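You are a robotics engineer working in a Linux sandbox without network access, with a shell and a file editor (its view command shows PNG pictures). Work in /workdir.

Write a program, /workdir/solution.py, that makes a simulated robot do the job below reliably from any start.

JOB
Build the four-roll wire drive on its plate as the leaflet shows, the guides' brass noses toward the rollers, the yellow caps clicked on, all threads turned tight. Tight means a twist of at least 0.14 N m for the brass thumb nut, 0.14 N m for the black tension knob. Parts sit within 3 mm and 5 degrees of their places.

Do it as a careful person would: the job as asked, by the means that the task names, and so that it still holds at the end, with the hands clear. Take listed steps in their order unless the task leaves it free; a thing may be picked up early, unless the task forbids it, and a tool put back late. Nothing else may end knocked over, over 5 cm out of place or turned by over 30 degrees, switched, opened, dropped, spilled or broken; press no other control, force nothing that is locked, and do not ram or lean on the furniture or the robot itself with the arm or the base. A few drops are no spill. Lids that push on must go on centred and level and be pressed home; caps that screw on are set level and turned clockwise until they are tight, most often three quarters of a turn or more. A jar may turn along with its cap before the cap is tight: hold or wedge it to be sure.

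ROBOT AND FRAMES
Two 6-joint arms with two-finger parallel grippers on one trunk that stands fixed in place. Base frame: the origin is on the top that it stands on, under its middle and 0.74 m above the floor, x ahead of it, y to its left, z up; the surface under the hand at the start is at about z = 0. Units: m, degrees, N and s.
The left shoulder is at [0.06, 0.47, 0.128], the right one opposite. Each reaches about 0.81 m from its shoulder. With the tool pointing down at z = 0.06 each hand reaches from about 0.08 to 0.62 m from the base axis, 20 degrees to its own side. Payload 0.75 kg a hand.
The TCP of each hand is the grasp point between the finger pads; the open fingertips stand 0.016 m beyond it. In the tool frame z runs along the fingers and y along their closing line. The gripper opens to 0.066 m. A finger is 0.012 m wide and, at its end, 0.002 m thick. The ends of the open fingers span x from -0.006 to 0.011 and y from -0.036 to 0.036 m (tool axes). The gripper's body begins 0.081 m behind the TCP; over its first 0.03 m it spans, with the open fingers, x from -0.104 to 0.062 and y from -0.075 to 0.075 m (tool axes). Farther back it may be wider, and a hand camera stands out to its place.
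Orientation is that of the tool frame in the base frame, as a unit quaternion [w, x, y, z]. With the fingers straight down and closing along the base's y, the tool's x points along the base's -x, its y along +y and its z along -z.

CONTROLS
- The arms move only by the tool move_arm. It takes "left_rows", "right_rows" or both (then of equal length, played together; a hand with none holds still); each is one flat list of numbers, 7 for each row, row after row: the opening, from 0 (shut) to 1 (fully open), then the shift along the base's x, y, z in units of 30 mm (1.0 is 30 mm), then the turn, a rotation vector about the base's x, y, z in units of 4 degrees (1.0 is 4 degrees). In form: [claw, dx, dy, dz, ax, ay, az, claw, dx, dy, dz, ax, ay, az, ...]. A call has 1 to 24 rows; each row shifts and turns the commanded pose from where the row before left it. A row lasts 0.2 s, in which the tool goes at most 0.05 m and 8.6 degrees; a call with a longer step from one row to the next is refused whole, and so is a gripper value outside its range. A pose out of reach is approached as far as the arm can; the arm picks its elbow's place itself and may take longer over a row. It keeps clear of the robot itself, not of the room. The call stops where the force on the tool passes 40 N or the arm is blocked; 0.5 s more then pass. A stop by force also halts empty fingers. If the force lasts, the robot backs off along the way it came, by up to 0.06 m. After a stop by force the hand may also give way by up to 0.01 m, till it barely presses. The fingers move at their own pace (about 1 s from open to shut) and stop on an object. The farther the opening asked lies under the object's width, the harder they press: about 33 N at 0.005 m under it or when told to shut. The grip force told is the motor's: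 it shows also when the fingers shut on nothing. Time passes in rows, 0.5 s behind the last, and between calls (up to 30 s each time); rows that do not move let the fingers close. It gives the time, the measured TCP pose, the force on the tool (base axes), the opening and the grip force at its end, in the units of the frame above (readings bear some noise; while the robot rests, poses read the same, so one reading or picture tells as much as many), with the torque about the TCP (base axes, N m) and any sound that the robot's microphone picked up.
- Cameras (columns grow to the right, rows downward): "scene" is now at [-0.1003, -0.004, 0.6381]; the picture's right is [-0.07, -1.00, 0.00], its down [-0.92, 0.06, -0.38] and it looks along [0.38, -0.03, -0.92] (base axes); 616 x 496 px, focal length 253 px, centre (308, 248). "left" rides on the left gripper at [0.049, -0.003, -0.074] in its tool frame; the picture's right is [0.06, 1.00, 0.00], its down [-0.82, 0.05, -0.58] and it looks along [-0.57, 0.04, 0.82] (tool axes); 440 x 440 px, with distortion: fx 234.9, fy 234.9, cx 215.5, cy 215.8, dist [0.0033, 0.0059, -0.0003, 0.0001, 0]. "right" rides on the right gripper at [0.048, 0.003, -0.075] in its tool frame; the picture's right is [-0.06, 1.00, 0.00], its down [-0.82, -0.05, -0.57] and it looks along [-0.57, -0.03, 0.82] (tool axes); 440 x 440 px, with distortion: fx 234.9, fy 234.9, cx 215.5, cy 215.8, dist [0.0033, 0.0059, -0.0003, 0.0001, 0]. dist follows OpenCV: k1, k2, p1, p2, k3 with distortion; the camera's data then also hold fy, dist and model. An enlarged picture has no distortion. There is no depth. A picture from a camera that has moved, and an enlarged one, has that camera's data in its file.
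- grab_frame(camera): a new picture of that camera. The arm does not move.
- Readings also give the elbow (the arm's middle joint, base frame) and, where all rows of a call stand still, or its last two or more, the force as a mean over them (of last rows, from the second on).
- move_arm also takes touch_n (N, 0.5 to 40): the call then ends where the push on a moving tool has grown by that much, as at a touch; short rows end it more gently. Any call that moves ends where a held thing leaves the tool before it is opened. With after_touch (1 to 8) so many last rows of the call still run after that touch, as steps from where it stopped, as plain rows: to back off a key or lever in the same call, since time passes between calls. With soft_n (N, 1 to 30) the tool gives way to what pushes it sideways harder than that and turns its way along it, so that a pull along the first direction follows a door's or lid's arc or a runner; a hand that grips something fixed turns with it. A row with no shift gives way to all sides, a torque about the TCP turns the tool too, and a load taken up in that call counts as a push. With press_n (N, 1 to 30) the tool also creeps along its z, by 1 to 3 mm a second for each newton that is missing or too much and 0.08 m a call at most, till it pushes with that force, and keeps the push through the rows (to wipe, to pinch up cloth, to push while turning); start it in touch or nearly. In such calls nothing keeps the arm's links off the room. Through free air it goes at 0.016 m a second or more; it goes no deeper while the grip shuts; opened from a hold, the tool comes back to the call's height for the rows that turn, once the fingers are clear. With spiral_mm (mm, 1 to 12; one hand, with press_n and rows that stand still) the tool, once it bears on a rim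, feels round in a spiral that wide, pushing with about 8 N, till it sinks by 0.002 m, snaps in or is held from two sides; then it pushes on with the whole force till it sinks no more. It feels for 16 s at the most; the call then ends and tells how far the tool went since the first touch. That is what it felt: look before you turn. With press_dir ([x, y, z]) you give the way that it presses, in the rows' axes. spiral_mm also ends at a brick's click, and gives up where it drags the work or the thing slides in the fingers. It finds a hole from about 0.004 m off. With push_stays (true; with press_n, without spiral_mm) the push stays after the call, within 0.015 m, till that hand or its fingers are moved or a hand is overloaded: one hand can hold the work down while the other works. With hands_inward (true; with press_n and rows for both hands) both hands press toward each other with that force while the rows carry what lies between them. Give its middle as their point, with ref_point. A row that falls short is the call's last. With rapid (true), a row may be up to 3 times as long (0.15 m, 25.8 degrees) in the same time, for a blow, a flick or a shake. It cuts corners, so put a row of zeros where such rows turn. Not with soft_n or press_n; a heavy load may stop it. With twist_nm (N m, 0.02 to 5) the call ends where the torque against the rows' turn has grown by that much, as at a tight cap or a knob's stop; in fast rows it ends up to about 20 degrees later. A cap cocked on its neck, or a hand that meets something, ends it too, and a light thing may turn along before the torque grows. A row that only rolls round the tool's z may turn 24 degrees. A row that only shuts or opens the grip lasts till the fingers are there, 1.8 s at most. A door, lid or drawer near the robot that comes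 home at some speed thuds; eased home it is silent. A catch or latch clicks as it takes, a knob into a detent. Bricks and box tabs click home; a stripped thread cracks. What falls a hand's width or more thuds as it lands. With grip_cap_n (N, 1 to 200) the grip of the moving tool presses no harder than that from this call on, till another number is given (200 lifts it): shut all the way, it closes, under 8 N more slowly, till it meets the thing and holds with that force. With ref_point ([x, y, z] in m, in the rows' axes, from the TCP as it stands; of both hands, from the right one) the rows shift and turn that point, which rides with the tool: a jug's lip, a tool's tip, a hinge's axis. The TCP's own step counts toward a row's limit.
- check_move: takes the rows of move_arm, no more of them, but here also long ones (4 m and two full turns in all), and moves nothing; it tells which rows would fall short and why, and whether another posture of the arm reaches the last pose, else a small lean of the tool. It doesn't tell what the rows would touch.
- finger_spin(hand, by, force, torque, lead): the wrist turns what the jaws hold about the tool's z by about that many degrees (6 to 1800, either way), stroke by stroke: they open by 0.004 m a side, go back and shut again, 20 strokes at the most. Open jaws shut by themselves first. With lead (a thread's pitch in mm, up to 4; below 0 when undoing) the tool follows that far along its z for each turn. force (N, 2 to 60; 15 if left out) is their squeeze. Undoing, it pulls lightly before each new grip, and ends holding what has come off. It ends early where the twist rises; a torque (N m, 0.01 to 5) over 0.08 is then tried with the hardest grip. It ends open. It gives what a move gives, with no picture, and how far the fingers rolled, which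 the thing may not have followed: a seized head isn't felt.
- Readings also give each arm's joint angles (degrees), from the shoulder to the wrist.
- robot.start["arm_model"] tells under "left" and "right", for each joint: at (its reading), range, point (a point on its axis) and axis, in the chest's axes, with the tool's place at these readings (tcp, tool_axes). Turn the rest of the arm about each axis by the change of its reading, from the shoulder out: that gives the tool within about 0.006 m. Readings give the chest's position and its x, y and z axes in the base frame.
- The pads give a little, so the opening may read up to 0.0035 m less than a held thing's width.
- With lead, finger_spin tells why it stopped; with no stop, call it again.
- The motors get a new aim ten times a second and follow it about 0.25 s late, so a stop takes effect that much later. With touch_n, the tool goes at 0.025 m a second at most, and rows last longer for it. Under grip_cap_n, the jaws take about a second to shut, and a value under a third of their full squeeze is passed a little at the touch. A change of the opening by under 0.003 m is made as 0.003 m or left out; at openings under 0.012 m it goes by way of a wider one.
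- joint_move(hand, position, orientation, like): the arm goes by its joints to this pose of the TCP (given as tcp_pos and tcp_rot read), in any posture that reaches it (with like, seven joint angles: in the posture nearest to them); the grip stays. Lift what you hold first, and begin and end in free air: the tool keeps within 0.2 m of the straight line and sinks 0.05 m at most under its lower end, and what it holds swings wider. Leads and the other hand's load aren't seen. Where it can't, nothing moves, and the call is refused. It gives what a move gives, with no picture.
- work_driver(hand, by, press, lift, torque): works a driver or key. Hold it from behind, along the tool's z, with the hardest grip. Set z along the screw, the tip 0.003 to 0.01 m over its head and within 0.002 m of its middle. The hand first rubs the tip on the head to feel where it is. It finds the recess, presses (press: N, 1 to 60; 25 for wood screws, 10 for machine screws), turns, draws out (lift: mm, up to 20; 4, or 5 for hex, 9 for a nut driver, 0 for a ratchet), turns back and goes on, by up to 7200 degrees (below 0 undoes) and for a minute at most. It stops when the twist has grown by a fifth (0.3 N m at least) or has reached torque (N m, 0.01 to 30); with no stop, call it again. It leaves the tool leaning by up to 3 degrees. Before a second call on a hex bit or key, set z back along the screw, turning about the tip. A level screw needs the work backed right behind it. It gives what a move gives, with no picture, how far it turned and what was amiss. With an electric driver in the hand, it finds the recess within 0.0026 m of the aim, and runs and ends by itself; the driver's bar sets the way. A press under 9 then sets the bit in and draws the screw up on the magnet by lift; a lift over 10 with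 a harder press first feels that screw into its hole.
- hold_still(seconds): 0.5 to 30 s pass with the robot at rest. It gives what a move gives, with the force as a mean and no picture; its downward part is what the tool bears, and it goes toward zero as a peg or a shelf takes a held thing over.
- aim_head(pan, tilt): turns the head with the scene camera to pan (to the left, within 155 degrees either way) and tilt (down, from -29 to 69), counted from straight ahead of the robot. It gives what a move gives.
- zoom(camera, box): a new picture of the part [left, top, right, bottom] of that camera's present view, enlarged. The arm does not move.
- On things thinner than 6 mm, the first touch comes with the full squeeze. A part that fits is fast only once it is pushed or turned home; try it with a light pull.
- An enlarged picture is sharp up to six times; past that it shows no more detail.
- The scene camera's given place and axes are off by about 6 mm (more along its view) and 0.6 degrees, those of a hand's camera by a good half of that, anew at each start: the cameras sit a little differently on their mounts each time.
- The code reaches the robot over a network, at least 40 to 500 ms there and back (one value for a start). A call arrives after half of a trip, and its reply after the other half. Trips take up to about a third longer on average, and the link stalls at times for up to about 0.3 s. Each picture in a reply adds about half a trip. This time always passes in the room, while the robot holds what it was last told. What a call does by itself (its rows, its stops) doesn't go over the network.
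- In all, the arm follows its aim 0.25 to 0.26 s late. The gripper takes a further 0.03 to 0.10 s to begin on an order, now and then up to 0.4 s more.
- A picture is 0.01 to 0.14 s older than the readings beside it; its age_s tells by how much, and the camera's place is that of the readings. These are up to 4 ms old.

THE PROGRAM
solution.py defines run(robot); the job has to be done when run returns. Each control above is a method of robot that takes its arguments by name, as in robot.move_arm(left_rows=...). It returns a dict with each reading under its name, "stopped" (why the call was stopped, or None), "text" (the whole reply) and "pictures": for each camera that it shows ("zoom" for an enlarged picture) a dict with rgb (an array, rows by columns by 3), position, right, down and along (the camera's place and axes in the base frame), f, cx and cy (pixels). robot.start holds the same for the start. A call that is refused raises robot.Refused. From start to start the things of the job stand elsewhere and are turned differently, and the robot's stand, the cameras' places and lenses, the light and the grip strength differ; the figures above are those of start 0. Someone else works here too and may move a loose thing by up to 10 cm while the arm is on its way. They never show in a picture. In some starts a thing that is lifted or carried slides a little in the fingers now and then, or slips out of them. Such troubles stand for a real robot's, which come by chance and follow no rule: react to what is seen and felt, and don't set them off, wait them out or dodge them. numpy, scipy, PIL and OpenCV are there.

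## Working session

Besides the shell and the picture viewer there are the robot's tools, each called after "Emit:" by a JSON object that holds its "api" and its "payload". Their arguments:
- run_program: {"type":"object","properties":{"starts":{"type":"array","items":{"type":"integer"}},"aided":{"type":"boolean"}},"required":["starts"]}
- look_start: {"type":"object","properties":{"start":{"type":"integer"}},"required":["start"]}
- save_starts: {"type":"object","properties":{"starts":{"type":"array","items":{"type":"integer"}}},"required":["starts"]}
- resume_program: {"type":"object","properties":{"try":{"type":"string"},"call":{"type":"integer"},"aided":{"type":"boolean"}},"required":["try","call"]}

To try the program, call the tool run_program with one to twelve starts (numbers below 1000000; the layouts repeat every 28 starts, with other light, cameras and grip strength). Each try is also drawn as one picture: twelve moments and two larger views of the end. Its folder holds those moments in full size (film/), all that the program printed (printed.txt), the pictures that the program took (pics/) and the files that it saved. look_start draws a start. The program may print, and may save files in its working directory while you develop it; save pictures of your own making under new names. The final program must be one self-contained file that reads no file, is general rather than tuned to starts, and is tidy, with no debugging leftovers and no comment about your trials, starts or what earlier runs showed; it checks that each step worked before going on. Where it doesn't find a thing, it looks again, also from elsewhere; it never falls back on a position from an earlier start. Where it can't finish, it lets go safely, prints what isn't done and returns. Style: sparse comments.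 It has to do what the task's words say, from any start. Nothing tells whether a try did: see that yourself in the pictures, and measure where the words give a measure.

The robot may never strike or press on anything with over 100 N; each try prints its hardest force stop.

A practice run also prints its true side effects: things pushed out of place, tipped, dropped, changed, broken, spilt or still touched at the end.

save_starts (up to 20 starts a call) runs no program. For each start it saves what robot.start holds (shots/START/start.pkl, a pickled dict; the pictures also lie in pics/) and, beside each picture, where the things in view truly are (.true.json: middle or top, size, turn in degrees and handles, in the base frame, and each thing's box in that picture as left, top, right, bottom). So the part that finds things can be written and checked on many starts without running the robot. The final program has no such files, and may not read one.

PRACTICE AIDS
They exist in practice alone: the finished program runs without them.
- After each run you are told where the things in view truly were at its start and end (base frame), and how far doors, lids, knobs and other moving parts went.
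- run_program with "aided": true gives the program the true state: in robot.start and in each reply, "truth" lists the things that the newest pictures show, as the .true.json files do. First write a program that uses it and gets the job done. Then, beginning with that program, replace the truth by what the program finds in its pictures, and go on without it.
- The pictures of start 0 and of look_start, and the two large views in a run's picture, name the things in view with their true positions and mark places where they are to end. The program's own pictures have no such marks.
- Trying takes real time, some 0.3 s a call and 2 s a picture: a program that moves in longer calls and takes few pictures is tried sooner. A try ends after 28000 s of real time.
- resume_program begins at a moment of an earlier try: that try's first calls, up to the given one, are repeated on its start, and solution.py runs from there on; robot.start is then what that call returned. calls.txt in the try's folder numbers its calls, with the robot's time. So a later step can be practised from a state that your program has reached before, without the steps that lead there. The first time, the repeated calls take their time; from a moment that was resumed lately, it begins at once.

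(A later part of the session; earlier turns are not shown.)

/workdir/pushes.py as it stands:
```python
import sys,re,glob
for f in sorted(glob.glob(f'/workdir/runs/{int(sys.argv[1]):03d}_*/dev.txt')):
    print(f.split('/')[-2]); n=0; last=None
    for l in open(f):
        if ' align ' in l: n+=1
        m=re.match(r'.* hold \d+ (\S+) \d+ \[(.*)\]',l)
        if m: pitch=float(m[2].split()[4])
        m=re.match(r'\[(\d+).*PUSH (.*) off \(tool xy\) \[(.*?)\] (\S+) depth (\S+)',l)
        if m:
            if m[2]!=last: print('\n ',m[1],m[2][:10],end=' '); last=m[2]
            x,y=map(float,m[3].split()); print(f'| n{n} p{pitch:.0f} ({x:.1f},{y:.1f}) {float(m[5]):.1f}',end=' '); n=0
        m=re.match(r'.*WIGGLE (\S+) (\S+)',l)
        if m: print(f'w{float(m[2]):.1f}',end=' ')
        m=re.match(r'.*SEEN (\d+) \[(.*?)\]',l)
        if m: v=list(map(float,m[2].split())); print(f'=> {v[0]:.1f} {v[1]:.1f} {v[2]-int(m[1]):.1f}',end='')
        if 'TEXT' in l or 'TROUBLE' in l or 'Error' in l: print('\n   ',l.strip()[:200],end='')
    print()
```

```bash
cd /workdir; python pushes.py 14 | cut -c1-330
```

```text
014_start10

  46 brass thum | n5 p-0 (0.7,-0.2) 2.8 
    [49 156] TEXT finger_spin ['fingers rolled: 284.0', 'strokes: 7']
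    [51 209] TEXT finger_spin ['stopped: the force on the tool changed by as much as was asked; the commanded pose is now the measured one', 'fingers rolled: 2.0', 'strokes: 2']
    [53 269] TEXT finger_spin ['stopped: the force on the tool changed by as much as was asked; the commanded pose is now the measured one', 'fingers rolled: 53.0', 'strokes: 2']
    [55 271] TEXT move_arm ['right hand out of reach, approached as far as the arm can: row 3 (row 3: joint 6 at its end (1 is at the shoulder); short by 0.007 m and 0.0 degrees)']
  79 black tens | n6 p1 (-0.5,0.0) 5.6 
    [82 370] TEXT finger_spin ['fingers rolled: 510.0', 'strokes: 4']
    [84 435] TEXT finger_spin ['fingers rolled: 306.0', 'strokes: 3']
    [86 510] TEXT finger_spin ['fingers rolled: 358.0', 'strokes: 5', 'stopped: it turns too hard, or the strokes slip, at about 0.12 N m']
  111 yellow axl | n4 p0 (0.4,-0.3) 0.2 w5.9 
    [113 556] TEXT move_arm ['heard: snap']=> 0.0 -0.2 0.7
  134 brass thum | n3 p-4 (0.3,1.4) 1.9 w1.9 w2.2 
    [139 670] TEXT finger_spin ['fingers rolled: 442.0', 'strokes: 6']
    [141 729] TEXT finger_spin ['fingers rolled: 129.0', 'strokes: 6', 'stopped: the arm has no room for the strokes']
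    [143 808] TEXT finger_spin ['fingers rolled: 362.0', 'strokes: 4']
  166 black tens | n4 p-0 (-1.9,-0.7) 0.6 w5.0 
    [170 917] TEXT finger_spin ['fingers rolled: 371.0', 'strokes: 5']
    [172 992] TEXT finger_spin ['fingers rolled: 109.0', 'strokes: 3']
    [174 1070] TEXT finger_spin ['fingers rolled: 338.0', 'strokes: 4']
  192 yellow axl | n2 p0 (1.1,-1.0) 0.8 w5.3 
    [194 1103] TEXT move_arm ['heard: snap']=> -0.0 -0.2 0.8
  215 white midd | n3 p-0 (2.2,0.3) 5.7 => 0.4 0.1 0.4
  235 blue inlet | n2 p-0 (1.5,-0.7) 6.4 => 0.5 0.5 0.6
  273 orange out | n8 p1 (2.1,-1.8) 0.9 w5.0 => 0.4 -0.0 0.2
014_start2

014_start3

  40 brass thum | n2 p0 (-0.3,0.1) 2.7 
    [43 133] TEXT finger_spin ['fingers rolled: 319.0', 'strokes: 7']
    [45 159] TEXT finger_spin ['fingers rolled: 3.0', 'strokes: 3', 'stopped: the arm has no room for the strokes']
    [47 189] TEXT finger_spin ['fingers rolled: 3.0', 'strokes: 3', 'stopped: the arm has no room for the strokes']
    [49 191] TEXT move_arm ['right hand out of reach, approached as far as the arm can: row 4 (row 4: the arm is stretched; short by 0.008 m and 0.0 degrees)']
  66 black tens | n2 p-1 (-0.3,0.5) 5.1 
    [69 280] TEXT finger_spin ['fingers rolled: 630.0', 'strokes: 8']
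    [71 362] TEXT finger_spin ['fingers rolled: 531.0', 'strokes: 5']
    [73 426] TEXT finger_spin ['fingers rolled: 161.0', 'strokes: 3']
```

```bash
cd /workdir && ls && wc -l src/*.py exp/*.py && cat mk.sh && cat src/a_geo.py src/b_shapes.py
```

```text
ba.py
cal4.pkl
cal9.pkl
cal9b.pkl
exp
held.pkl
lib.py
lib0.py
mk.sh
parts_ba.py
pics
plate_ba.pkl
plate_ba.py
pushes.py
runs
shots
solution.py
src
start0
t1.py
t10.py
t11.py
t12.py
t13.py
t14.py
t15.py
t16.py
t17.py
t18.py
t19.py
t2.py
t20.py
t21.py
t22.py
t3.py
t4.py
t5.py
t6.py
t7.py
t8.py
t9.py
tile.py
tools.py
v
vt.py
   67 src/a_geo.py
  169 src/b_shapes.py
  173 src/c_fit.py
  209 src/d_arm.py
   57 src/e_calib.py
  165 src/e_detect.py
   96 src/e_grasp.py
  128 src/f_bench.py
  209 src/g_job.py
   42 exp/base.py
   21 exp/dev.py
   20 exp/e1.py
   22 exp/e2.py
   31 exp/e3.py
   16 exp/e4.py
   28 exp/e5.py
   17 exp/e6.py
   28 exp/e7.py
   22 exp/e8.py
   25 exp/e9.py
   22 exp/kin.py
 1567 total
#!/bin/bash
cd /workdir; cat src/[a-y]_*.py > lib.py
"""Builds the four-roll wire drive. Lengths are in mm; poses are 4x4 matrices."""
import cv2
import numpy as np
from scipy.optimize import least_squares
from scipy.spatial.transform import Rotation

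# ---------------------------------------------------------------- geometry

DEG = np.pi / 180
UP = np.array([0.0, 0.0, 1.0])


def rot(vector):
    return cv2.Rodrigues(np.array(vector, float))[0]


def rotvec(matrix):
    return Rotation.from_matrix(matrix).as_rotvec()


def pose(place=(0, 0, 0), turn=np.eye(3)):
    T = np.eye(4)
    T[:3, :3], T[:3, 3] = turn, place
    return T


def upright(place, yaw=0.0):
    return pose(place, rot(UP * yaw * DEG))


def inv(T):
    return pose(-T[:3, :3].T @ T[:3, 3], T[:3, :3].T)


def apply(T, points):
    return np.asarray(points, float) @ T[:3, :3].T + T[:3, 3]


def nudge(step):
    return pose(step[:3], rot(step[3:]))


def step_of(T):
    return np.r_[T[:3, 3], rotvec(T[:3, :3])]


def raised(T, height):
    return pose(UP * height) @ T


def yaw_of(T):
    return np.arctan2(T[1, 0], T[0, 0]) / DEG


def tilt_of(T):
    return np.arccos(min(1.0, abs(T[2, 2]))) / DEG


def wrap(angle, period=360.0):
    return (angle + period / 2) % period - period / 2


def tool_at(place, heading, lean=0.0):
    """Tool pose with the fingers down and the hand camera looking toward the heading."""
    return pose(place, rot(UP * heading * DEG) @ rot([0, (180 - lean) * DEG, 0]))


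# ---------------------------------------------------------------- shapes

# Typical colour and how much its brightness varies. "face" and "side" give edges of any colour, "mixed" gives none.
MATERIALS = {
    "table": ((118, 120, 112), 0.2), "plate": ((122, 122, 122), 0.15), "steel": ((135, 135, 135), 0.35),
    "black": ((30, 31, 33), 0.4), "brass": ((135, 100, 35), 0.5), "cream": ((165, 152, 122), 0.12),
    "white": ((175, 173, 168), 0.1), "red": ((170, 35, 30), 0.3), "green": ((30, 115, 50), 0.3),
    "blue": ((35, 80, 140), 0.3), "orange": ((200, 70, 10), 0.3), "yellow": ((190, 150, 20), 0.3),
    "shade": ((120, 117, 110), 0.2), "face": (None, 0), "side": (None, 0), "mixed": (None, 0),
}


def lathe(material, *profile, at=(0, 0), sides=48):
    """A convex solid of revolution from (radius, height) pairs."""
    a = np.arange(sides) * 2 * np.pi / sides
    rings = [np.c_[at[0] + r * np.cos(a), at[1] + r * np.sin(a), np.full(sides, z)] for r, z in profile]
    return np.concatenate(rings), material


def block(material, xs, ys, zs, bevel=0.0):
    low, high = np.sort([xs, ys, zs]).T
    signs = np.array([(x, y, z) for x in (-1, 1) for y in (-1, 1) for z in (-1, 1)])
    ways = np.r_[np.eye(3), (1 - np.eye(3)) / np.sqrt(2)]
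    return np.concatenate([(low + high) / 2 + signs * ((high - low) / 2 - bevel + bevel * w) for w in ways]), material


def teeth(material, count, *sections):
    """Ribs round the z axis from (radius, half width, low, high) sections."""
    rib = np.array([(r, side * half, z) for r, half, *zs in sections for side in (-1, 1) for z in zs])
    return [(apply(upright((0, 0, 0), 360 * k / count), rib), material) for k in range(count)]


def fingers(opening):
    """Both fingers in the tool frame."""
    tip = [(x, y, 16) for x in (-1.62, 8.27) for y in (0, 1.73)]
    waist = [(x, y, -35) for x in (-20.16, 18.52) for y in (5.17, 24.26)]
    root = [(x, y, z) for x, z in ((-34, -74), (-16, -82), (37, -60), (38, -68)) for y in (7, 30)]
    return [((np.array(corners) + [0, opening / 2, 0]) * [1, side, 1], material)
            for corners, material in ((tip + waist, "black"), (waist + root, "mixed")) for side in (-1, 1)]


def level(solid, height, way=1):
    """A solid of revolution laid along x at some height."""
    corners, material = solid
    return corners[:, [2, 0, 1]] * [way, 1, 1] + [0, 0, height], material


# Each part has a plain shape, to find it on the table, and a fine one, to measure it from close by.
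def gear(material, root, count):
    bore, flank = ([], "black") if material == "black" else ([lathe("black", (5.5, 21.5))], "side")
    plain = [lathe(material, (root + 0.9, 0), (root + 0.9, 9.6)), lathe(material, (10.9, 10), (10.9, 21.8)), *bore]
    fine = []
    for look, heights in ((flank, (0, 9.4)), ("face", (9.4,))):
        fine += [lathe(look, *((root, z) for z in heights))]
        fine += teeth(look, count, (root - 0.5, 1.02, *heights), (root + 1.65, 0.45, *heights))
    return plain, fine + [lathe("side", (10.9, 9.4), (10.9, 21.5)), lathe("face", (10.77, 22)), lathe("side", (5.53, 22))]


def roller(material):
    ring = [lathe(material, (17.4, 12)), lathe("steel", (12.6, 12))]
    return ([lathe("steel", (18.5, 0), (18.5, 11.3), (17.8, 12)), *ring],
            [lathe("mixed", (19.5, 0), (19.5, 12)), lathe("steel", (18.5, 12)), *ring])


def guide(material, *ways):
    def body(look, low=0):
        return block(look, (-11.12, 11.12), (-6.69, 6.69), (low, 32), 0.85)

    noses = [level(lathe("brass", (3.42, 11.5), (1.66, 19.91), sides=12), 20, way) for way in ways]
    if material == "white":
        return ([*noses, body("shade"), block("white", (-10.9, 10.9), (-6.5, 6.5), (31.7, 31.8))],
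                [body("side"), *noses, body("side", 28)])
    hole = level(lathe("black", (2.88, -11.5), sides=24), 20)
    return [*noses, body(material)], [body(material), *noses, hole, body(material, 28)]


def cap():
    body = lathe("yellow", (12.93, 0.17), (12.93, 11.05), (11.03, 13))
    return [body], [body, lathe("face", (11.03, 13))]


def nut():
    flange, head = lathe("brass", (13.48, 0.22), (13.48, 2.5)), ((11.8, 17.15), (11.8, 28), (10.4, 29))
    return [flange, lathe("brass", (7, 2), (7, 18)), lathe("brass", *head)], [flange, lathe("side", *head)]


def knob():
    stem = lathe("black", (9.75, 0.4), (9.75, 17))
    return ([stem, lathe("black", (13.7, 16), (13.7, 31), (12.5, 32))],
            [stem, lathe("black", (13.06, 16), (13.06, 30.74)), *teeth("black", 10, (12.56, 3.2, 16, 30.74), (14.3, 0.6, 16, 30.74)),
             lathe("face", (11.9, 32)), *teeth("face", 10, (11.4, 2.9, 32), (13.1, 0.55, 32))])


class Kind:
    """A kind of part, standing on its foot: its looks, its height and where the fingertips take it."""

    def __init__(self, name, material, shapes, height, grip_width, grip_height, period=0.0):
        self.name, self.material, self.height, self.period = name, material, height, period
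        self.grip_width, self.grip_height = grip_width, grip_height
        self.plain, self.fine = shapes
        self.is_guide = period >= 180


DRIVE_GEAR = Kind("cream drive gear", "cream", gear("cream", 21.4, 30), 22, 22, 12, period=360 / 30)
HUB_GEAR = Kind("black hub gear", "black", gear("black", 18.02, 26), 22, 22, 12, period=360 / 26)
FEED_ROLLER = Kind("red feed roller", "red", roller("red"), 12, 37, 2)
PRESSURE_ROLLER = Kind("green pressure roller", "green", roller("green"), 12, 37, 2)
INLET_GUIDE = Kind("blue inlet guide", "blue", guide("blue", 1), 32, 14, 14, period=360)
MIDDLE_GUIDE = Kind("white middle guide", "white", guide("white", 1, -1), 32, 14, 14, period=180)
OUTLET_GUIDE = Kind("orange outlet guide", "orange", guide("orange", 1), 32, 14, 14, period=360)
CAP = Kind("yellow axle cap", "yellow", cap(), 13, 26, 2.5)
NUT = Kind("brass thumb nut", "brass", nut(), 29, 24, 16)
KNOB = Kind("black tension knob", "black", knob(), 32, 28.5, 16, period=36)
KINDS = (DRIVE_GEAR, HUB_GEAR, FEED_ROLLER, PRESSURE_ROLLER, INLET_GUIDE, MIDDLE_GUIDE, OUTLET_GUIDE, CAP, NUT, KNOB)


class Seat:
    """Where a part ends, in the plate frame. Its foot meets the peg at entry and clears it at top."""

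    def __init__(self, kind, where, at, height, entry, top, yaw=0.0):
        self.kind, self.name = kind, f"{kind.name} ({where})"
        self.at, self.height, self.entry, self.top = np.array(at, float), height, entry, top
        self.pose = upright((*at, height), yaw)


# The plate frame: origin on its top under the middle guide, x toward the motor, y toward WIRE IN.
PLATE_HEIGHT = 42.0
FRONT_AXLES = {"front left": (-18.75, 38), "front right": (-18.75, -38)}
REAR_AXLES = {"rear left": (18.75, 38), "rear right": (18.75, -38)}
STUDS = {"left": (53, 86), "right": (53, -86)}
STEPS = [
    [Seat(DRIVE_GEAR, "front", (-37, 0), 2, 24.3, 24.3)],
    [Seat(HUB_GEAR, where, at, 2, 24, 33) for where, at in (FRONT_AXLES | REAR_AXLES).items()],
    [Seat(kind, where, at, 12, 24, 33)
     for kind, axles in ((FEED_ROLLER, FRONT_AXLES), (PRESSURE_ROLLER, REAR_AXLES)) for where, at in axles.items()],
    [Seat(MIDDLE_GUIDE, "middle", (0, 0), 0, 10, 10, 90), Seat(INLET_GUIDE, "left", (0, 80), 0, 10, 10, -90),
     Seat(OUTLET_GUIDE, "right", (0, -80), 0, 10, 10, 90)],
    [Seat(CAP, where, at, 24, 32, 32) for where, at in REAR_AXLES.items()],
    [Seat(NUT, where, at, 24, 33, 33) for where, at in FRONT_AXLES.items()],
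    [Seat(KNOB, where, at, 26, 37.5, 37.5) for where, at in STUDS.items()],
]
SEATS = [seat for step in STEPS for seat in step]

LEAFLET_LEAN = 26.0
LEAFLET = [block("mixed", (-3, 3), (-214, 214), (-3, 320))]


def plate_solids(eye, mounted=()):
    """The plate and the parts on it, back to front as seen from the eye (in the plate frame)."""
    solids = [block("mixed", (-62, 66), (-104, 104), (-40, -8)), block("mixed", (-13, 13), (-126, 126), (-40, -34)),
              block("mixed", (-73, 79), (-115, 115), (-8, 0)), block("plate", (-70, 75), (-111, 111), (0, 0)),
              level(lathe("mixed", (28, 74), (28, 160), sides=16), -16)]
    solids += [block("black", (43, 56.9), (8.05 * side, 80 * side), (0, 3.4), 0.9) for side in (-1, 1)]
    solids += [block("black", (40, 65.8), (73.05 * side, 99 * side), (0, 3.9), 0.9) for side in (-1, 1)]
    stacks = {(0, y): [block("black", (-2.45, 2.45), (y - 6.95, y + 6.95), (0, 10.1), 0.9)] for y in (-80, 0, 80)}
    for at in [(-37, 0), *FRONT_AXLES.values(), *REAR_AXLES.values()]:
        solids.append(lathe("brass", (8.7, 0), (9.03, 0.3), (9.03, 1.7), (8.7, 2), at=at, sides=32))
        stacks[at] = [lathe("mixed", (5.3, 2), (5.3, 24), (3.3, 33 if at[1] else 24), at=at, sides=16)]
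    for at in STUDS.values():
        stacks[at] = [lathe("mixed", (9.5, 4), (10.7, 26.5), at=at, sides=16),
                      lathe("mixed", (3.3, 26), (3.3, 38), at=at, sides=12)]
    for seat in mounted:
        swollen = seat.pose @ np.diag([1.06, 1.06, 1.02, 1])
        stacks[tuple(seat.at)] += [(apply(swollen, corners), "mixed") for corners, _ in seat.kind.plain]
    for at in sorted(stacks, key=lambda at: -np.hypot(*(at - eye[:2]))):
        solids += stacks[at]
    return solids
```

```bash
cd /workdir && cat src/c_fit.py src/d_arm.py
```

```text
# ---------------------------------------------------------------- fitting shapes to pictures

class View:
    """An undistorted picture with its lens and the camera pose that the robot reports."""

    def __init__(self, picture):
        self.rgb = np.asarray(picture["rgb"])
        self.smooth = cv2.GaussianBlur(self.rgb.astype(np.float32), (0, 0), 0.7)
        self.size = np.array(self.rgb.shape[1::-1])
        self.f = picture["f"]
        self.centre = np.array([picture["cx"], picture["cy"]]) - 0.5
        axes = np.array([picture[k] for k in ("right", "down", "along")], float).T
        self.reported = pose(np.array(picture["position"]) * 1000, Rotation.from_matrix(axes).as_matrix())

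    def project(self, points):
        return points[..., :2] / np.maximum(points[..., 2:], 5.0) * self.f + self.centre

    def contains(self, pixels, margin=0):
        return np.all((pixels >= margin) & (pixels <= self.size - 1 - margin), axis=-1)

    def sample(self, pixels):
        grid = pixels.reshape(len(pixels), -1, 2).astype(np.float32)
        found = cv2.remap(self.smooth, grid, None, cv2.INTER_LINEAR, borderMode=cv2.BORDER_REPLICATE)
        return found.reshape(*pixels.shape[:-1], 3)


def contrast_table():
    """For each pair of materials, the colour direction that rises from the first to the second."""
    table = np.zeros((len(MATERIALS), len(MATERIALS), 3))
    for i, (inner, inner_spread) in enumerate(MATERIALS.values()):
        for j, (outer, outer_spread) in enumerate(MATERIALS.values()):
            if inner is None or outer is None:
                continue
            change = np.subtract(outer, inner)
            spread = np.outer(inner, inner) * inner_spread ** 2 + np.outer(outer, outer) * outer_spread ** 2
            way = np.linalg.solve(spread + 150 * np.eye(3), change)
            if way @ change > 1.5:
                table[i, j] = way / np.linalg.norm(way)
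    return table


CONTRAST = contrast_table()
MATERIAL_INDEX = {name: i for i, name in enumerate(MATERIALS)}


def paint(view, bodies):
    """Paints convex solids back to front; gives the picture of their numbers and their hulls."""
    numbers = np.zeros(view.rgb.shape[:2], np.int16)
    hulls = []
    for solids, T in bodies:
        for corners, _ in solids:
            points = apply(T, corners)
            pixels = view.project(points)
            order = cv2.convexHull(pixels.astype(np.float32), returnPoints=False)[:, 0]
            hulls.append((corners[order], pixels[order], points[order, 2]))
            if points[:, 2].max() > 5:
                cv2.fillConvexPoly(numbers, np.round(pixels[order] * 8).astype(np.int32), len(hulls), shift=3)
    return numbers, hulls


class Outline:
    """Points along the visible, contrasting silhouettes of a body at pose T in the camera frame."""

    def __init__(self, view, solids, T, behind=(), before=(), ground="table", spacing=3.0, gap=2.0):
        bodies = [*behind, (solids, T), *before]
        numbers, hulls = paint(view, bodies)
        material = np.array([MATERIAL_INDEX[ground]] + [MATERIAL_INDEX[m] for body, _ in bodies for _, m in body])
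        first = sum(len(body) for body, _ in behind)
        points, normals, owner = [np.zeros((0, 3))], [np.zeros((0, 2))], [np.zeros(0, int)]
        for k in range(first, first + len(solids)):
            corners, pixels, depth = hulls[k]
            sides = np.roll(pixels, -1, 0) - pixels
            length = np.hypot(*sides.T) + 1e-9
            usable = length * (np.minimum(depth, np.roll(depth, -1)) > 5)
            ends = np.cumsum(usable)
            along = np.arange(spacing / 2, ends[-1], spacing)
            i = np.searchsorted(ends, along)
            j = (i + 1) % len(pixels)
            share = 1 - (ends[i] - along) / length[i]
            share = share * depth[i] / (share * depth[i] + (1 - share) * depth[j])
            points.append(corners[i] + (corners[j] - corners[i]) * share[:, None])
            normals.append(sides[i][:, ::-1] * [1, -1] / length[i, None])
            owner.append(np.full(len(i), k + 1))
        points, normals, owner = map(np.concatenate, (points, normals, owner))
        pixels = view.project(apply(T, points))
        seen = view.contains(pixels, 2 * gap + 1)
        points, normals, owner, pixels = points[seen], normals[seen], owner[seen], pixels[seen]
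        inner, outer, beyond = (numbers[tuple(np.round(pixels + normals * d).astype(int).T[::-1])]
                                for d in (-gap, 0.6 * gap, 1.6 * gap))
        way = CONTRAST[material[owner], material[outer]]
        keep = (material[inner] == material[owner]) & (outer < owner) & (material[beyond] == material[outer])
        any_colour = np.isin([material[owner], material[outer]], [MATERIAL_INDEX["face"], MATERIAL_INDEX["side"]]).any(0)
        usable = (material[owner] != material[outer]) & (np.maximum(material[owner], material[outer]) < MATERIAL_INDEX["mixed"])
        keep &= way.any(1) | any_colour & usable
        self.view = view
        self.points, self.normals, self.pixels, self.way = points[keep], normals[keep], pixels[keep], way[keep]
        self.solid = owner[keep] - first - 1

    def __len__(self):
        return len(self.points)

    def rise(self, change):
        """Changes of colour (points by candidates by 3) as measured along the contrast expected at each point."""
        return np.where(self.way.any(1)[:, None], np.einsum("nkc,nc->nk", change, self.way), np.linalg.norm(change, axis=2))

    def scores(self, pixels, reach):
        """How well each candidate set of pixels (points by candidates by 2) lies on edges."""
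        across = self.normals[:, None] * reach
        return np.tanh(self.rise(self.view.sample(pixels + across) - self.view.sample(pixels - across)) / 40).mean(0)

    def edges(self, reach):
        """Offset along each normal to the most likely edge, and its steepness."""
        steps = np.arange(-reach - 1.5, reach + 1.6, 0.5)
        profile = self.view.sample(self.pixels[:, None] + steps[:, None] * self.normals[:, None])
        slope = self.rise(profile[:, 4:] - profile[:, :-4]) / 2
        low, mid, high = slope[:, :-2], slope[:, 1:-1], slope[:, 2:]
        steps = steps[3:-3]
        merit = mid * (mid >= low) * (mid >= high) * np.exp(-0.5 * (steps / reach) ** 2)
        best = np.arange(len(mid)), merit.argmax(1)
        bend = np.minimum(low[best] - 2 * mid[best] + high[best], -1e-6)
        offset = steps[best[1]] + np.clip(0.25 * (low[best] - high[best]) / bend, -0.25, 0.25)
        return offset, mid[best] * (merit[best] > 0)

    def jacobian(self, T):
        """Pixels of motion along each normal for a small step of the body in its own frame."""
        p = apply(T, self.points)
        pull = np.c_[self.normals, -(self.normals * p[:, :2]).sum(1) / p[:, 2]] * self.view.f / p[:, 2:] @ T[:3, :3]
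        return np.c_[pull, np.cross(self.points, pull)]


class Fit:
    """Refines a body's pose in the camera frame. Spread is the prior's in the body frame (mm, degrees)."""

    def __init__(self, view, solids, T, spread, reaches=(6, 4, 2.5, 2), prior=None, around=None, **scene):
        prior = T if prior is None else prior
        belief = np.diag(1 / (np.array(spread, float) * [1, 1, 1, DEG, DEG, DEG]) ** 2)
        self.T, self.support, self.count, self.information = T, 0.0, 0, belief
        for reach in reaches:
            line = Outline(view, solids, T, **scene, **(around(T) if around else {}))
            if len(line) < 12:
                self.support, self.count = 0.0, 0
                return
            offset, steepness = line.edges(reach)
            found = line.pixels + line.normals * offset[:, None]
            trust = np.clip((steepness - 1.0) / 8, 0, 1)
            for scale in (reach, reach / 2, reach / 3, reach / 4):
                miss = ((found - view.project(apply(T, line.points))) * line.normals).sum(1)
                weight = trust / (1 + (miss / scale) ** 2) ** 2
                J = line.jacobian(T)
                self.information = J.T @ (J * weight[:, None]) + belief
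                T = T @ nudge(np.linalg.solve(self.information, J.T @ (weight * miss) - belief @ step_of(inv(prior) @ T)))
            self.good = (np.abs(miss) < 1.0) & (steepness > 2.0)
            self.T, self.support, self.count = T, self.good.mean(), int(self.good.sum())
            self.line, self.found, self.weight = line, found, weight


def sweep(view, solids, poses, reach, stride=2.0, **scene):
    """Slides the outline of each candidate pose over the picture; gives the best pose and its score."""
    offsets = np.arange(-reach, reach + 0.1, stride)
    shifts = np.stack(np.meshgrid(offsets, offsets), -1).reshape(-1, 2)
    best, best_score = poses[0], -1.0
    for T in poses:
        line = Outline(view, solids, T, spacing=5.0, **scene)
        if len(line) < 8:
            continue
        scores = line.scores(line.pixels[:, None] + shifts, stride)
        if scores.max() > best_score:
            middle = apply(T, line.points).mean(0)
            moved = middle + np.r_[shifts[scores.argmax()] * middle[2] / view.f, 0]
            best, best_score = pose(moved - middle) @ T, scores.max()
    return best, best_score


# ---------------------------------------------------------------- arms

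FULL_OPENING = 66.0
FINGERTIP = 16.0
LEARNING = np.array([0.3, 0.35, 0.3, 0.15, 0.15, 0.2])
STIFFNESS = np.array([205, 205, 205, 60, 60, 60]) * 1000.0


class Trouble(Exception):
    """A step went wrong in a way that a fresh attempt may mend."""


class Arm:
    """One soft arm. Its poses are true ones: the motors' readings corrected by the calibration."""

    def __init__(self, robot, side):
        start = robot.start
        model = start["arm_model"][side]
        chest = np.array(start["chest position"])
        shoulder, elbow, wrist = (np.array(model["point"])[[1, 3, 5]] + chest) * 1000
        tcp = (model["tcp"] + chest) * 1000
        self.robot, self.side, self.hand = robot, side, 1 if side == "right" else -1
        self.shoulder = shoulder
        self.links = [np.linalg.norm(b - a) for a, b in ((shoulder, elbow), (elbow, wrist), (wrist, tcp))]
        outward = rot(UP * self.hand * model["at"][0] * DEG)[:, 0]
        self.bend = np.arctan2((elbow - shoulder) @ outward, (elbow - shoulder)[2]) - model["at"][1] * DEG
        tool = pose(tcp, Rotation.from_matrix(np.array(model["tool_axes"]).T).as_matrix())
        self.reported_mount = inv(tool) @ View(start["pictures"][side]).reported
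        self.mount = self.reported_mount
        self.errors = np.zeros(9)
        self.aim = tool
        self.park = tool_at((300, shoulder[1], 200), 0)
        self.learnt_lags = np.zeros((2, 6))
        self.tcp_as_read = np.zeros(3)
        self.opening = FULL_OPENING
        self.read(start)

    def forward(self, q):
        upper, fore, tool = self.links
        waist = rot(UP * self.hand * q[0])
        forearm = waist @ rot([0, q[1] + q[2], 0])
        turn = forearm @ rot(UP * self.hand * q[3]) @ rot([0, q[4], 0]) @ rot(UP * self.hand * q[5])
        elbow = self.shoulder + waist @ [np.sin(q[1] + self.bend), 0, np.cos(q[1] + self.bend)] * upper
        return pose(elbow + forearm[:, 2] * fore + turn[:, 2] * tool, turn)

    def inverse(self, T):
        upper, fore, tool = self.links
        wrist = T[:3, 3] - T[:3, 2] * tool - self.shoulder
        swing = np.arctan2(wrist[1], wrist[0])
        fold = np.arccos(np.clip((wrist @ wrist - upper ** 2 - fore ** 2) / (2 * upper * fore), -1, 1))
        rise = np.arctan2(np.hypot(*wrist[:2]), wrist[2]) - np.arctan2(fore * np.sin(fold), upper + fore * np.cos(fold))
        R = (rot(UP * swing) @ rot([0, rise + fold, 0])).T @ T[:3, :3]
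        return np.array([self.hand * swing, rise - self.bend, fold + self.bend, self.hand * np.arctan2(R[1, 2], R[0, 2]),
                         np.arccos(np.clip(R[2, 2], -1, 1)), self.hand * np.arctan2(R[2, 1], -R[2, 0])])

    def misreading(self, q, errors=None):
        """How far the joints truly stand from their readings: fixed offsets and sag under gravity."""
        errors = self.errors if errors is None else errors
        upper, fore, tool = np.sin([q[1] + self.bend, q[1] + q[2], q[1] + q[2] + q[4]])
        sag = [0, errors[6] * (upper + fore - 1.5), errors[7] * (fore - 1), 0, errors[8] * tool, 0]
        return (errors[:6] + sag) * DEG

    def true_pose(self, q, errors=None):
        return self.forward(q + self.misreading(q, errors))

    def joints_for(self, T):
        q = self.inverse(T)
        return q - self.misreading(q - self.misreading(q))

    @property
    def tool(self):
        return self.true_pose(self.q)

    def ease(self, T):
        """Degrees by which a pose keeps off the stretched arm and the joints' limits."""
        q = self.joints_for(T) / DEG
        fold = min(q[2], self.inverse(T)[2] / DEG) - self.bend / DEG
        return min(fold - 12, 168 - q[2], 67 - q[1], q[1] + 70, 121 - q[4], q[4] - 15, 168 - abs(q[5]),
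                   100 - abs(q[3]), 130 - abs(q[0]))

    def bearing(self, place):
        """Direction and distance of a place from the shoulder, seen from above."""
        x, y = np.asarray(place)[:2] - self.shoulder[:2]
        return np.arctan2(y, x) / DEG, np.hypot(x, y)

    def out_at(self, direction, distance, height):
        return np.r_[self.shoulder[:2] + distance * np.array([np.cos(direction * DEG), np.sin(direction * DEG)]), height]

    def jacobian(self, q, point=(0, 0, 0)):
        here = apply(self.forward(q), point)
        return np.array([apply(self.forward(q + step), point) - here for step in 1e-5 * np.eye(6)]).T / 1e-5

    def lags(self, q):
        """Where friction and weight leave each joint beside its command: after turning down, and up."""
        load = self.bearing(self.forward(q)[:, 3])[1] / 500
        droop = np.array([0, 1.2 * load, 0.45, 0, 0, 0])
        slack = np.array([0.28, 0.3 + 0.42 * load, 0.45, 0.12, 0.15, 0.28])
        return np.array([droop + slack, droop - slack]) * DEG + self.learnt_lags

    def read(self, reply):
        self.reply = reply
        q = np.array(reply[f"{self.side}_joint angles"])[[0, 1, 3, 4, 5, 6]] * DEG
        tcp = np.array(reply[f"{self.side}_tcp_pos"]) * 1000
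        self.q = q + np.linalg.pinv(self.jacobian(q)) @ (tcp - apply(self.forward(q), self.tcp_as_read))
        self.width = reply[f"{self.side}_width"] * 1000
        self.force = np.array(reply[f"{self.side}_ft_force"])

    def send(self, commands, **options):
        """Plays joint commands as rows, cutting up those that are too long for one."""
        rows = []
        for q in commands:
            T = self.forward(q)
            shift, turn = T[:3, 3] - self.aim[:3, 3], rotvec(T[:3, :3] @ self.aim[:3, :3].T) / DEG
            pieces = int(max(np.linalg.norm(shift) / 49, np.linalg.norm(turn) / 8.5)) + 1
            rows += [[self.opening / FULL_OPENING, *shift / 30 / pieces, *turn / 4 / pieces]] * pieces
            self.aim = T
        for batch in np.array_split(rows, (len(rows) + 23) // 24):
            self.read(self.robot.move_arm(**{f"{self.side}_rows": batch.ravel().tolist()}, **options))
            if self.reply["stopped"] or "out of reach" in self.reply["text"]:
                self.aim = self.forward(self.q)
                raise Trouble(f"the {self.side} arm was stopped: {self.reply['stopped'] or 'out of reach'}")

    def follow(self, path, free=True):
        """Leads the joints along a path in free air, each command ahead by its lag, and relaxes them at the end."""
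        commands, way, before = [], np.zeros(6), self.q
        for q in path:
            moving = np.abs(q - before) > 0.03 * DEG
            way, before = np.where(moving, np.sign(q - before), way), np.where(moving, q, before)
            down, up = self.lags(q)
            commands.append(q - (down + up) / 2 + way * (down - up) / 2)
        self.send(commands + 2 * commands[-1:] + [q - (down + up) / 2])
        if free:
            self.learnt_lags += LEARNING * np.clip(self.q - q, -0.3 * DEG, 0.3 * DEG) * [way < 0, way > 0]
            self.learnt_lags = np.clip(self.learnt_lags, -0.5 * DEG, 0.5 * DEG)
        log('   follow', self.side, len(path), 'q', (self.q / DEG).round(0), 'way', way, 'lag', (self.q - commands[-1]) / DEG, 'dq', (self.q - q) / DEG, 'err', self.forward(self.q)[:3, 3] - self.forward(q)[:3, 3]) #D

    def glide(self, *poses, speed=42.0, free=True):
        """Moves by the joints through the poses at so many mm a row, slowing down at the end."""
        path, start = [], self.q
        for goal in poses:
            end = self.joints_for(goal)
            knots = [self.forward(start + (end - start) * share) for share in np.linspace(0, 1, 7)]
            steps = np.array([step_of(inv(a) @ b) for a, b in zip(knots, knots[1:])]).reshape(6, 2, 3)
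            count = int((np.linalg.norm(steps, axis=2) * 6 / [speed, 7.5 * DEG]).max()) + 1
            path += [start + (end - start) * share for share in np.arange(1, count + 1) / count]
            stride, start = (end - start) / count, end
        self.follow(path[:-1] + [end - 0.25 * stride, end], free)

    def inch(self, shift, point, spin=0.0, run_up=False):
        """Shifts a point of the tool a little, by the shoulder and the wrist, whose joints stick the least."""
        step = np.zeros(6)
        step[[1, 3, 4]] = np.linalg.solve(self.jacobian(self.q, point)[:, [1, 3, 4]], shift)
        step[5] = -self.hand * spin * DEG
        step[np.abs(step) < np.array([0, 0.06, 0, 0.08, 0.08, 0.4]) * DEG] = 0
        too_short = (np.abs(step) < 0.27 * DEG) * [0, 0, 0, 1, 1, 0]
        back = -np.sign(step) * too_short * 0.6 * DEG
        self.follow([self.q + step + back] * (2 if run_up and back.any() else 0) + [self.q + step])

    def sinking(self, point):
        """How a point of the tool moves for each mm that the shoulder alone lowers it."""
        way = self.jacobian(self.q, point)[:, 1]
        return way / -way[2]

    def sink(self, depth, point):
        """Lowers a point of the tool by the shoulder alone, so that no other joint can jerk it aside."""
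        step = np.eye(6)[1] * depth / -self.jacobian(self.q, point)[2, 1]
        self.follow([self.q + step * share for share in np.linspace(0, 1, int(abs(depth) / 4) + 2)[1:]], free=False)

    def press(self, force, point, wiggle=0.0):
        """Pushes straight down with a point of the tool, circling by so many mm meanwhile, and relaxes again."""
        down, up = self.lags(self.q)
        rest = self.q - (down + up) / 2
        strain = -force * self.jacobian(self.q, point)[2] / STIFFNESS
        strain[1:3] += (down - up)[1:3] / 2
        phases = np.arange(10 if wiggle else 0) * np.pi / 4
        circle = np.outer(np.cos(phases), np.eye(6)[3]) + np.outer(np.sin(phases), np.eye(6)[4])
        self.send([rest + 0.5 * strain, rest + strain, *(rest + strain + circle * wiggle / self.links[2]),
                   rest + strain, rest + strain, rest + 0.3 * strain, rest])

    def back_off(self, height=60.0):
        """Lifts the hand straight up from wherever its command was left, and takes the command up again."""
        rows = [self.opening / FULL_OPENING, 0, 0, height / 4 / 30, 0, 0, 0] * 4
        self.read(self.robot.move_arm(**{f"{self.side}_rows": rows}))
        self.jump(raised(self.tool, 5))

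    def jump(self, T):
        """Goes by the joints to a pose in free air, which also makes the command known exactly."""
        self.aim = self.forward(self.joints_for(T))
        x, y, z, w = Rotation.from_matrix(self.aim[:3, :3]).as_quat()
        self.read(self.robot.joint_move(hand=self.side, position=(self.aim[:3, 3] / 1000).tolist(),
                                        orientation=[w, x, y, z]))

    def grip(self, opening):
        self.opening = opening
        self.send([self.inverse(self.aim)])

    def look(self, middle=(220, 220), size=440):
        """A picture of a square of the hand camera's view, with the camera's true pose."""
        left, top = (int(np.clip(c - size / 2, 0, 440 - size)) for c in middle)
        reply = self.robot.zoom(camera=self.side, box=[left, top, left + size, top + size])
        view = View(reply["pictures"]["zoom"])
        view.q = self.q = self.inverse(view.reported @ inv(self.reported_mount))
        tcp = apply(inv(self.forward(self.q)), np.array(self.reply[f"{self.side}_tcp_pos"]) * 1000)
        self.tcp_as_read += 0.3 * np.clip(tcp - self.tcp_as_read, -0.7, 0.7)
        view.pose = self.tool @ self.mount
        view.fingers = [(fingers(self.width), inv(self.mount))]
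        return view
```

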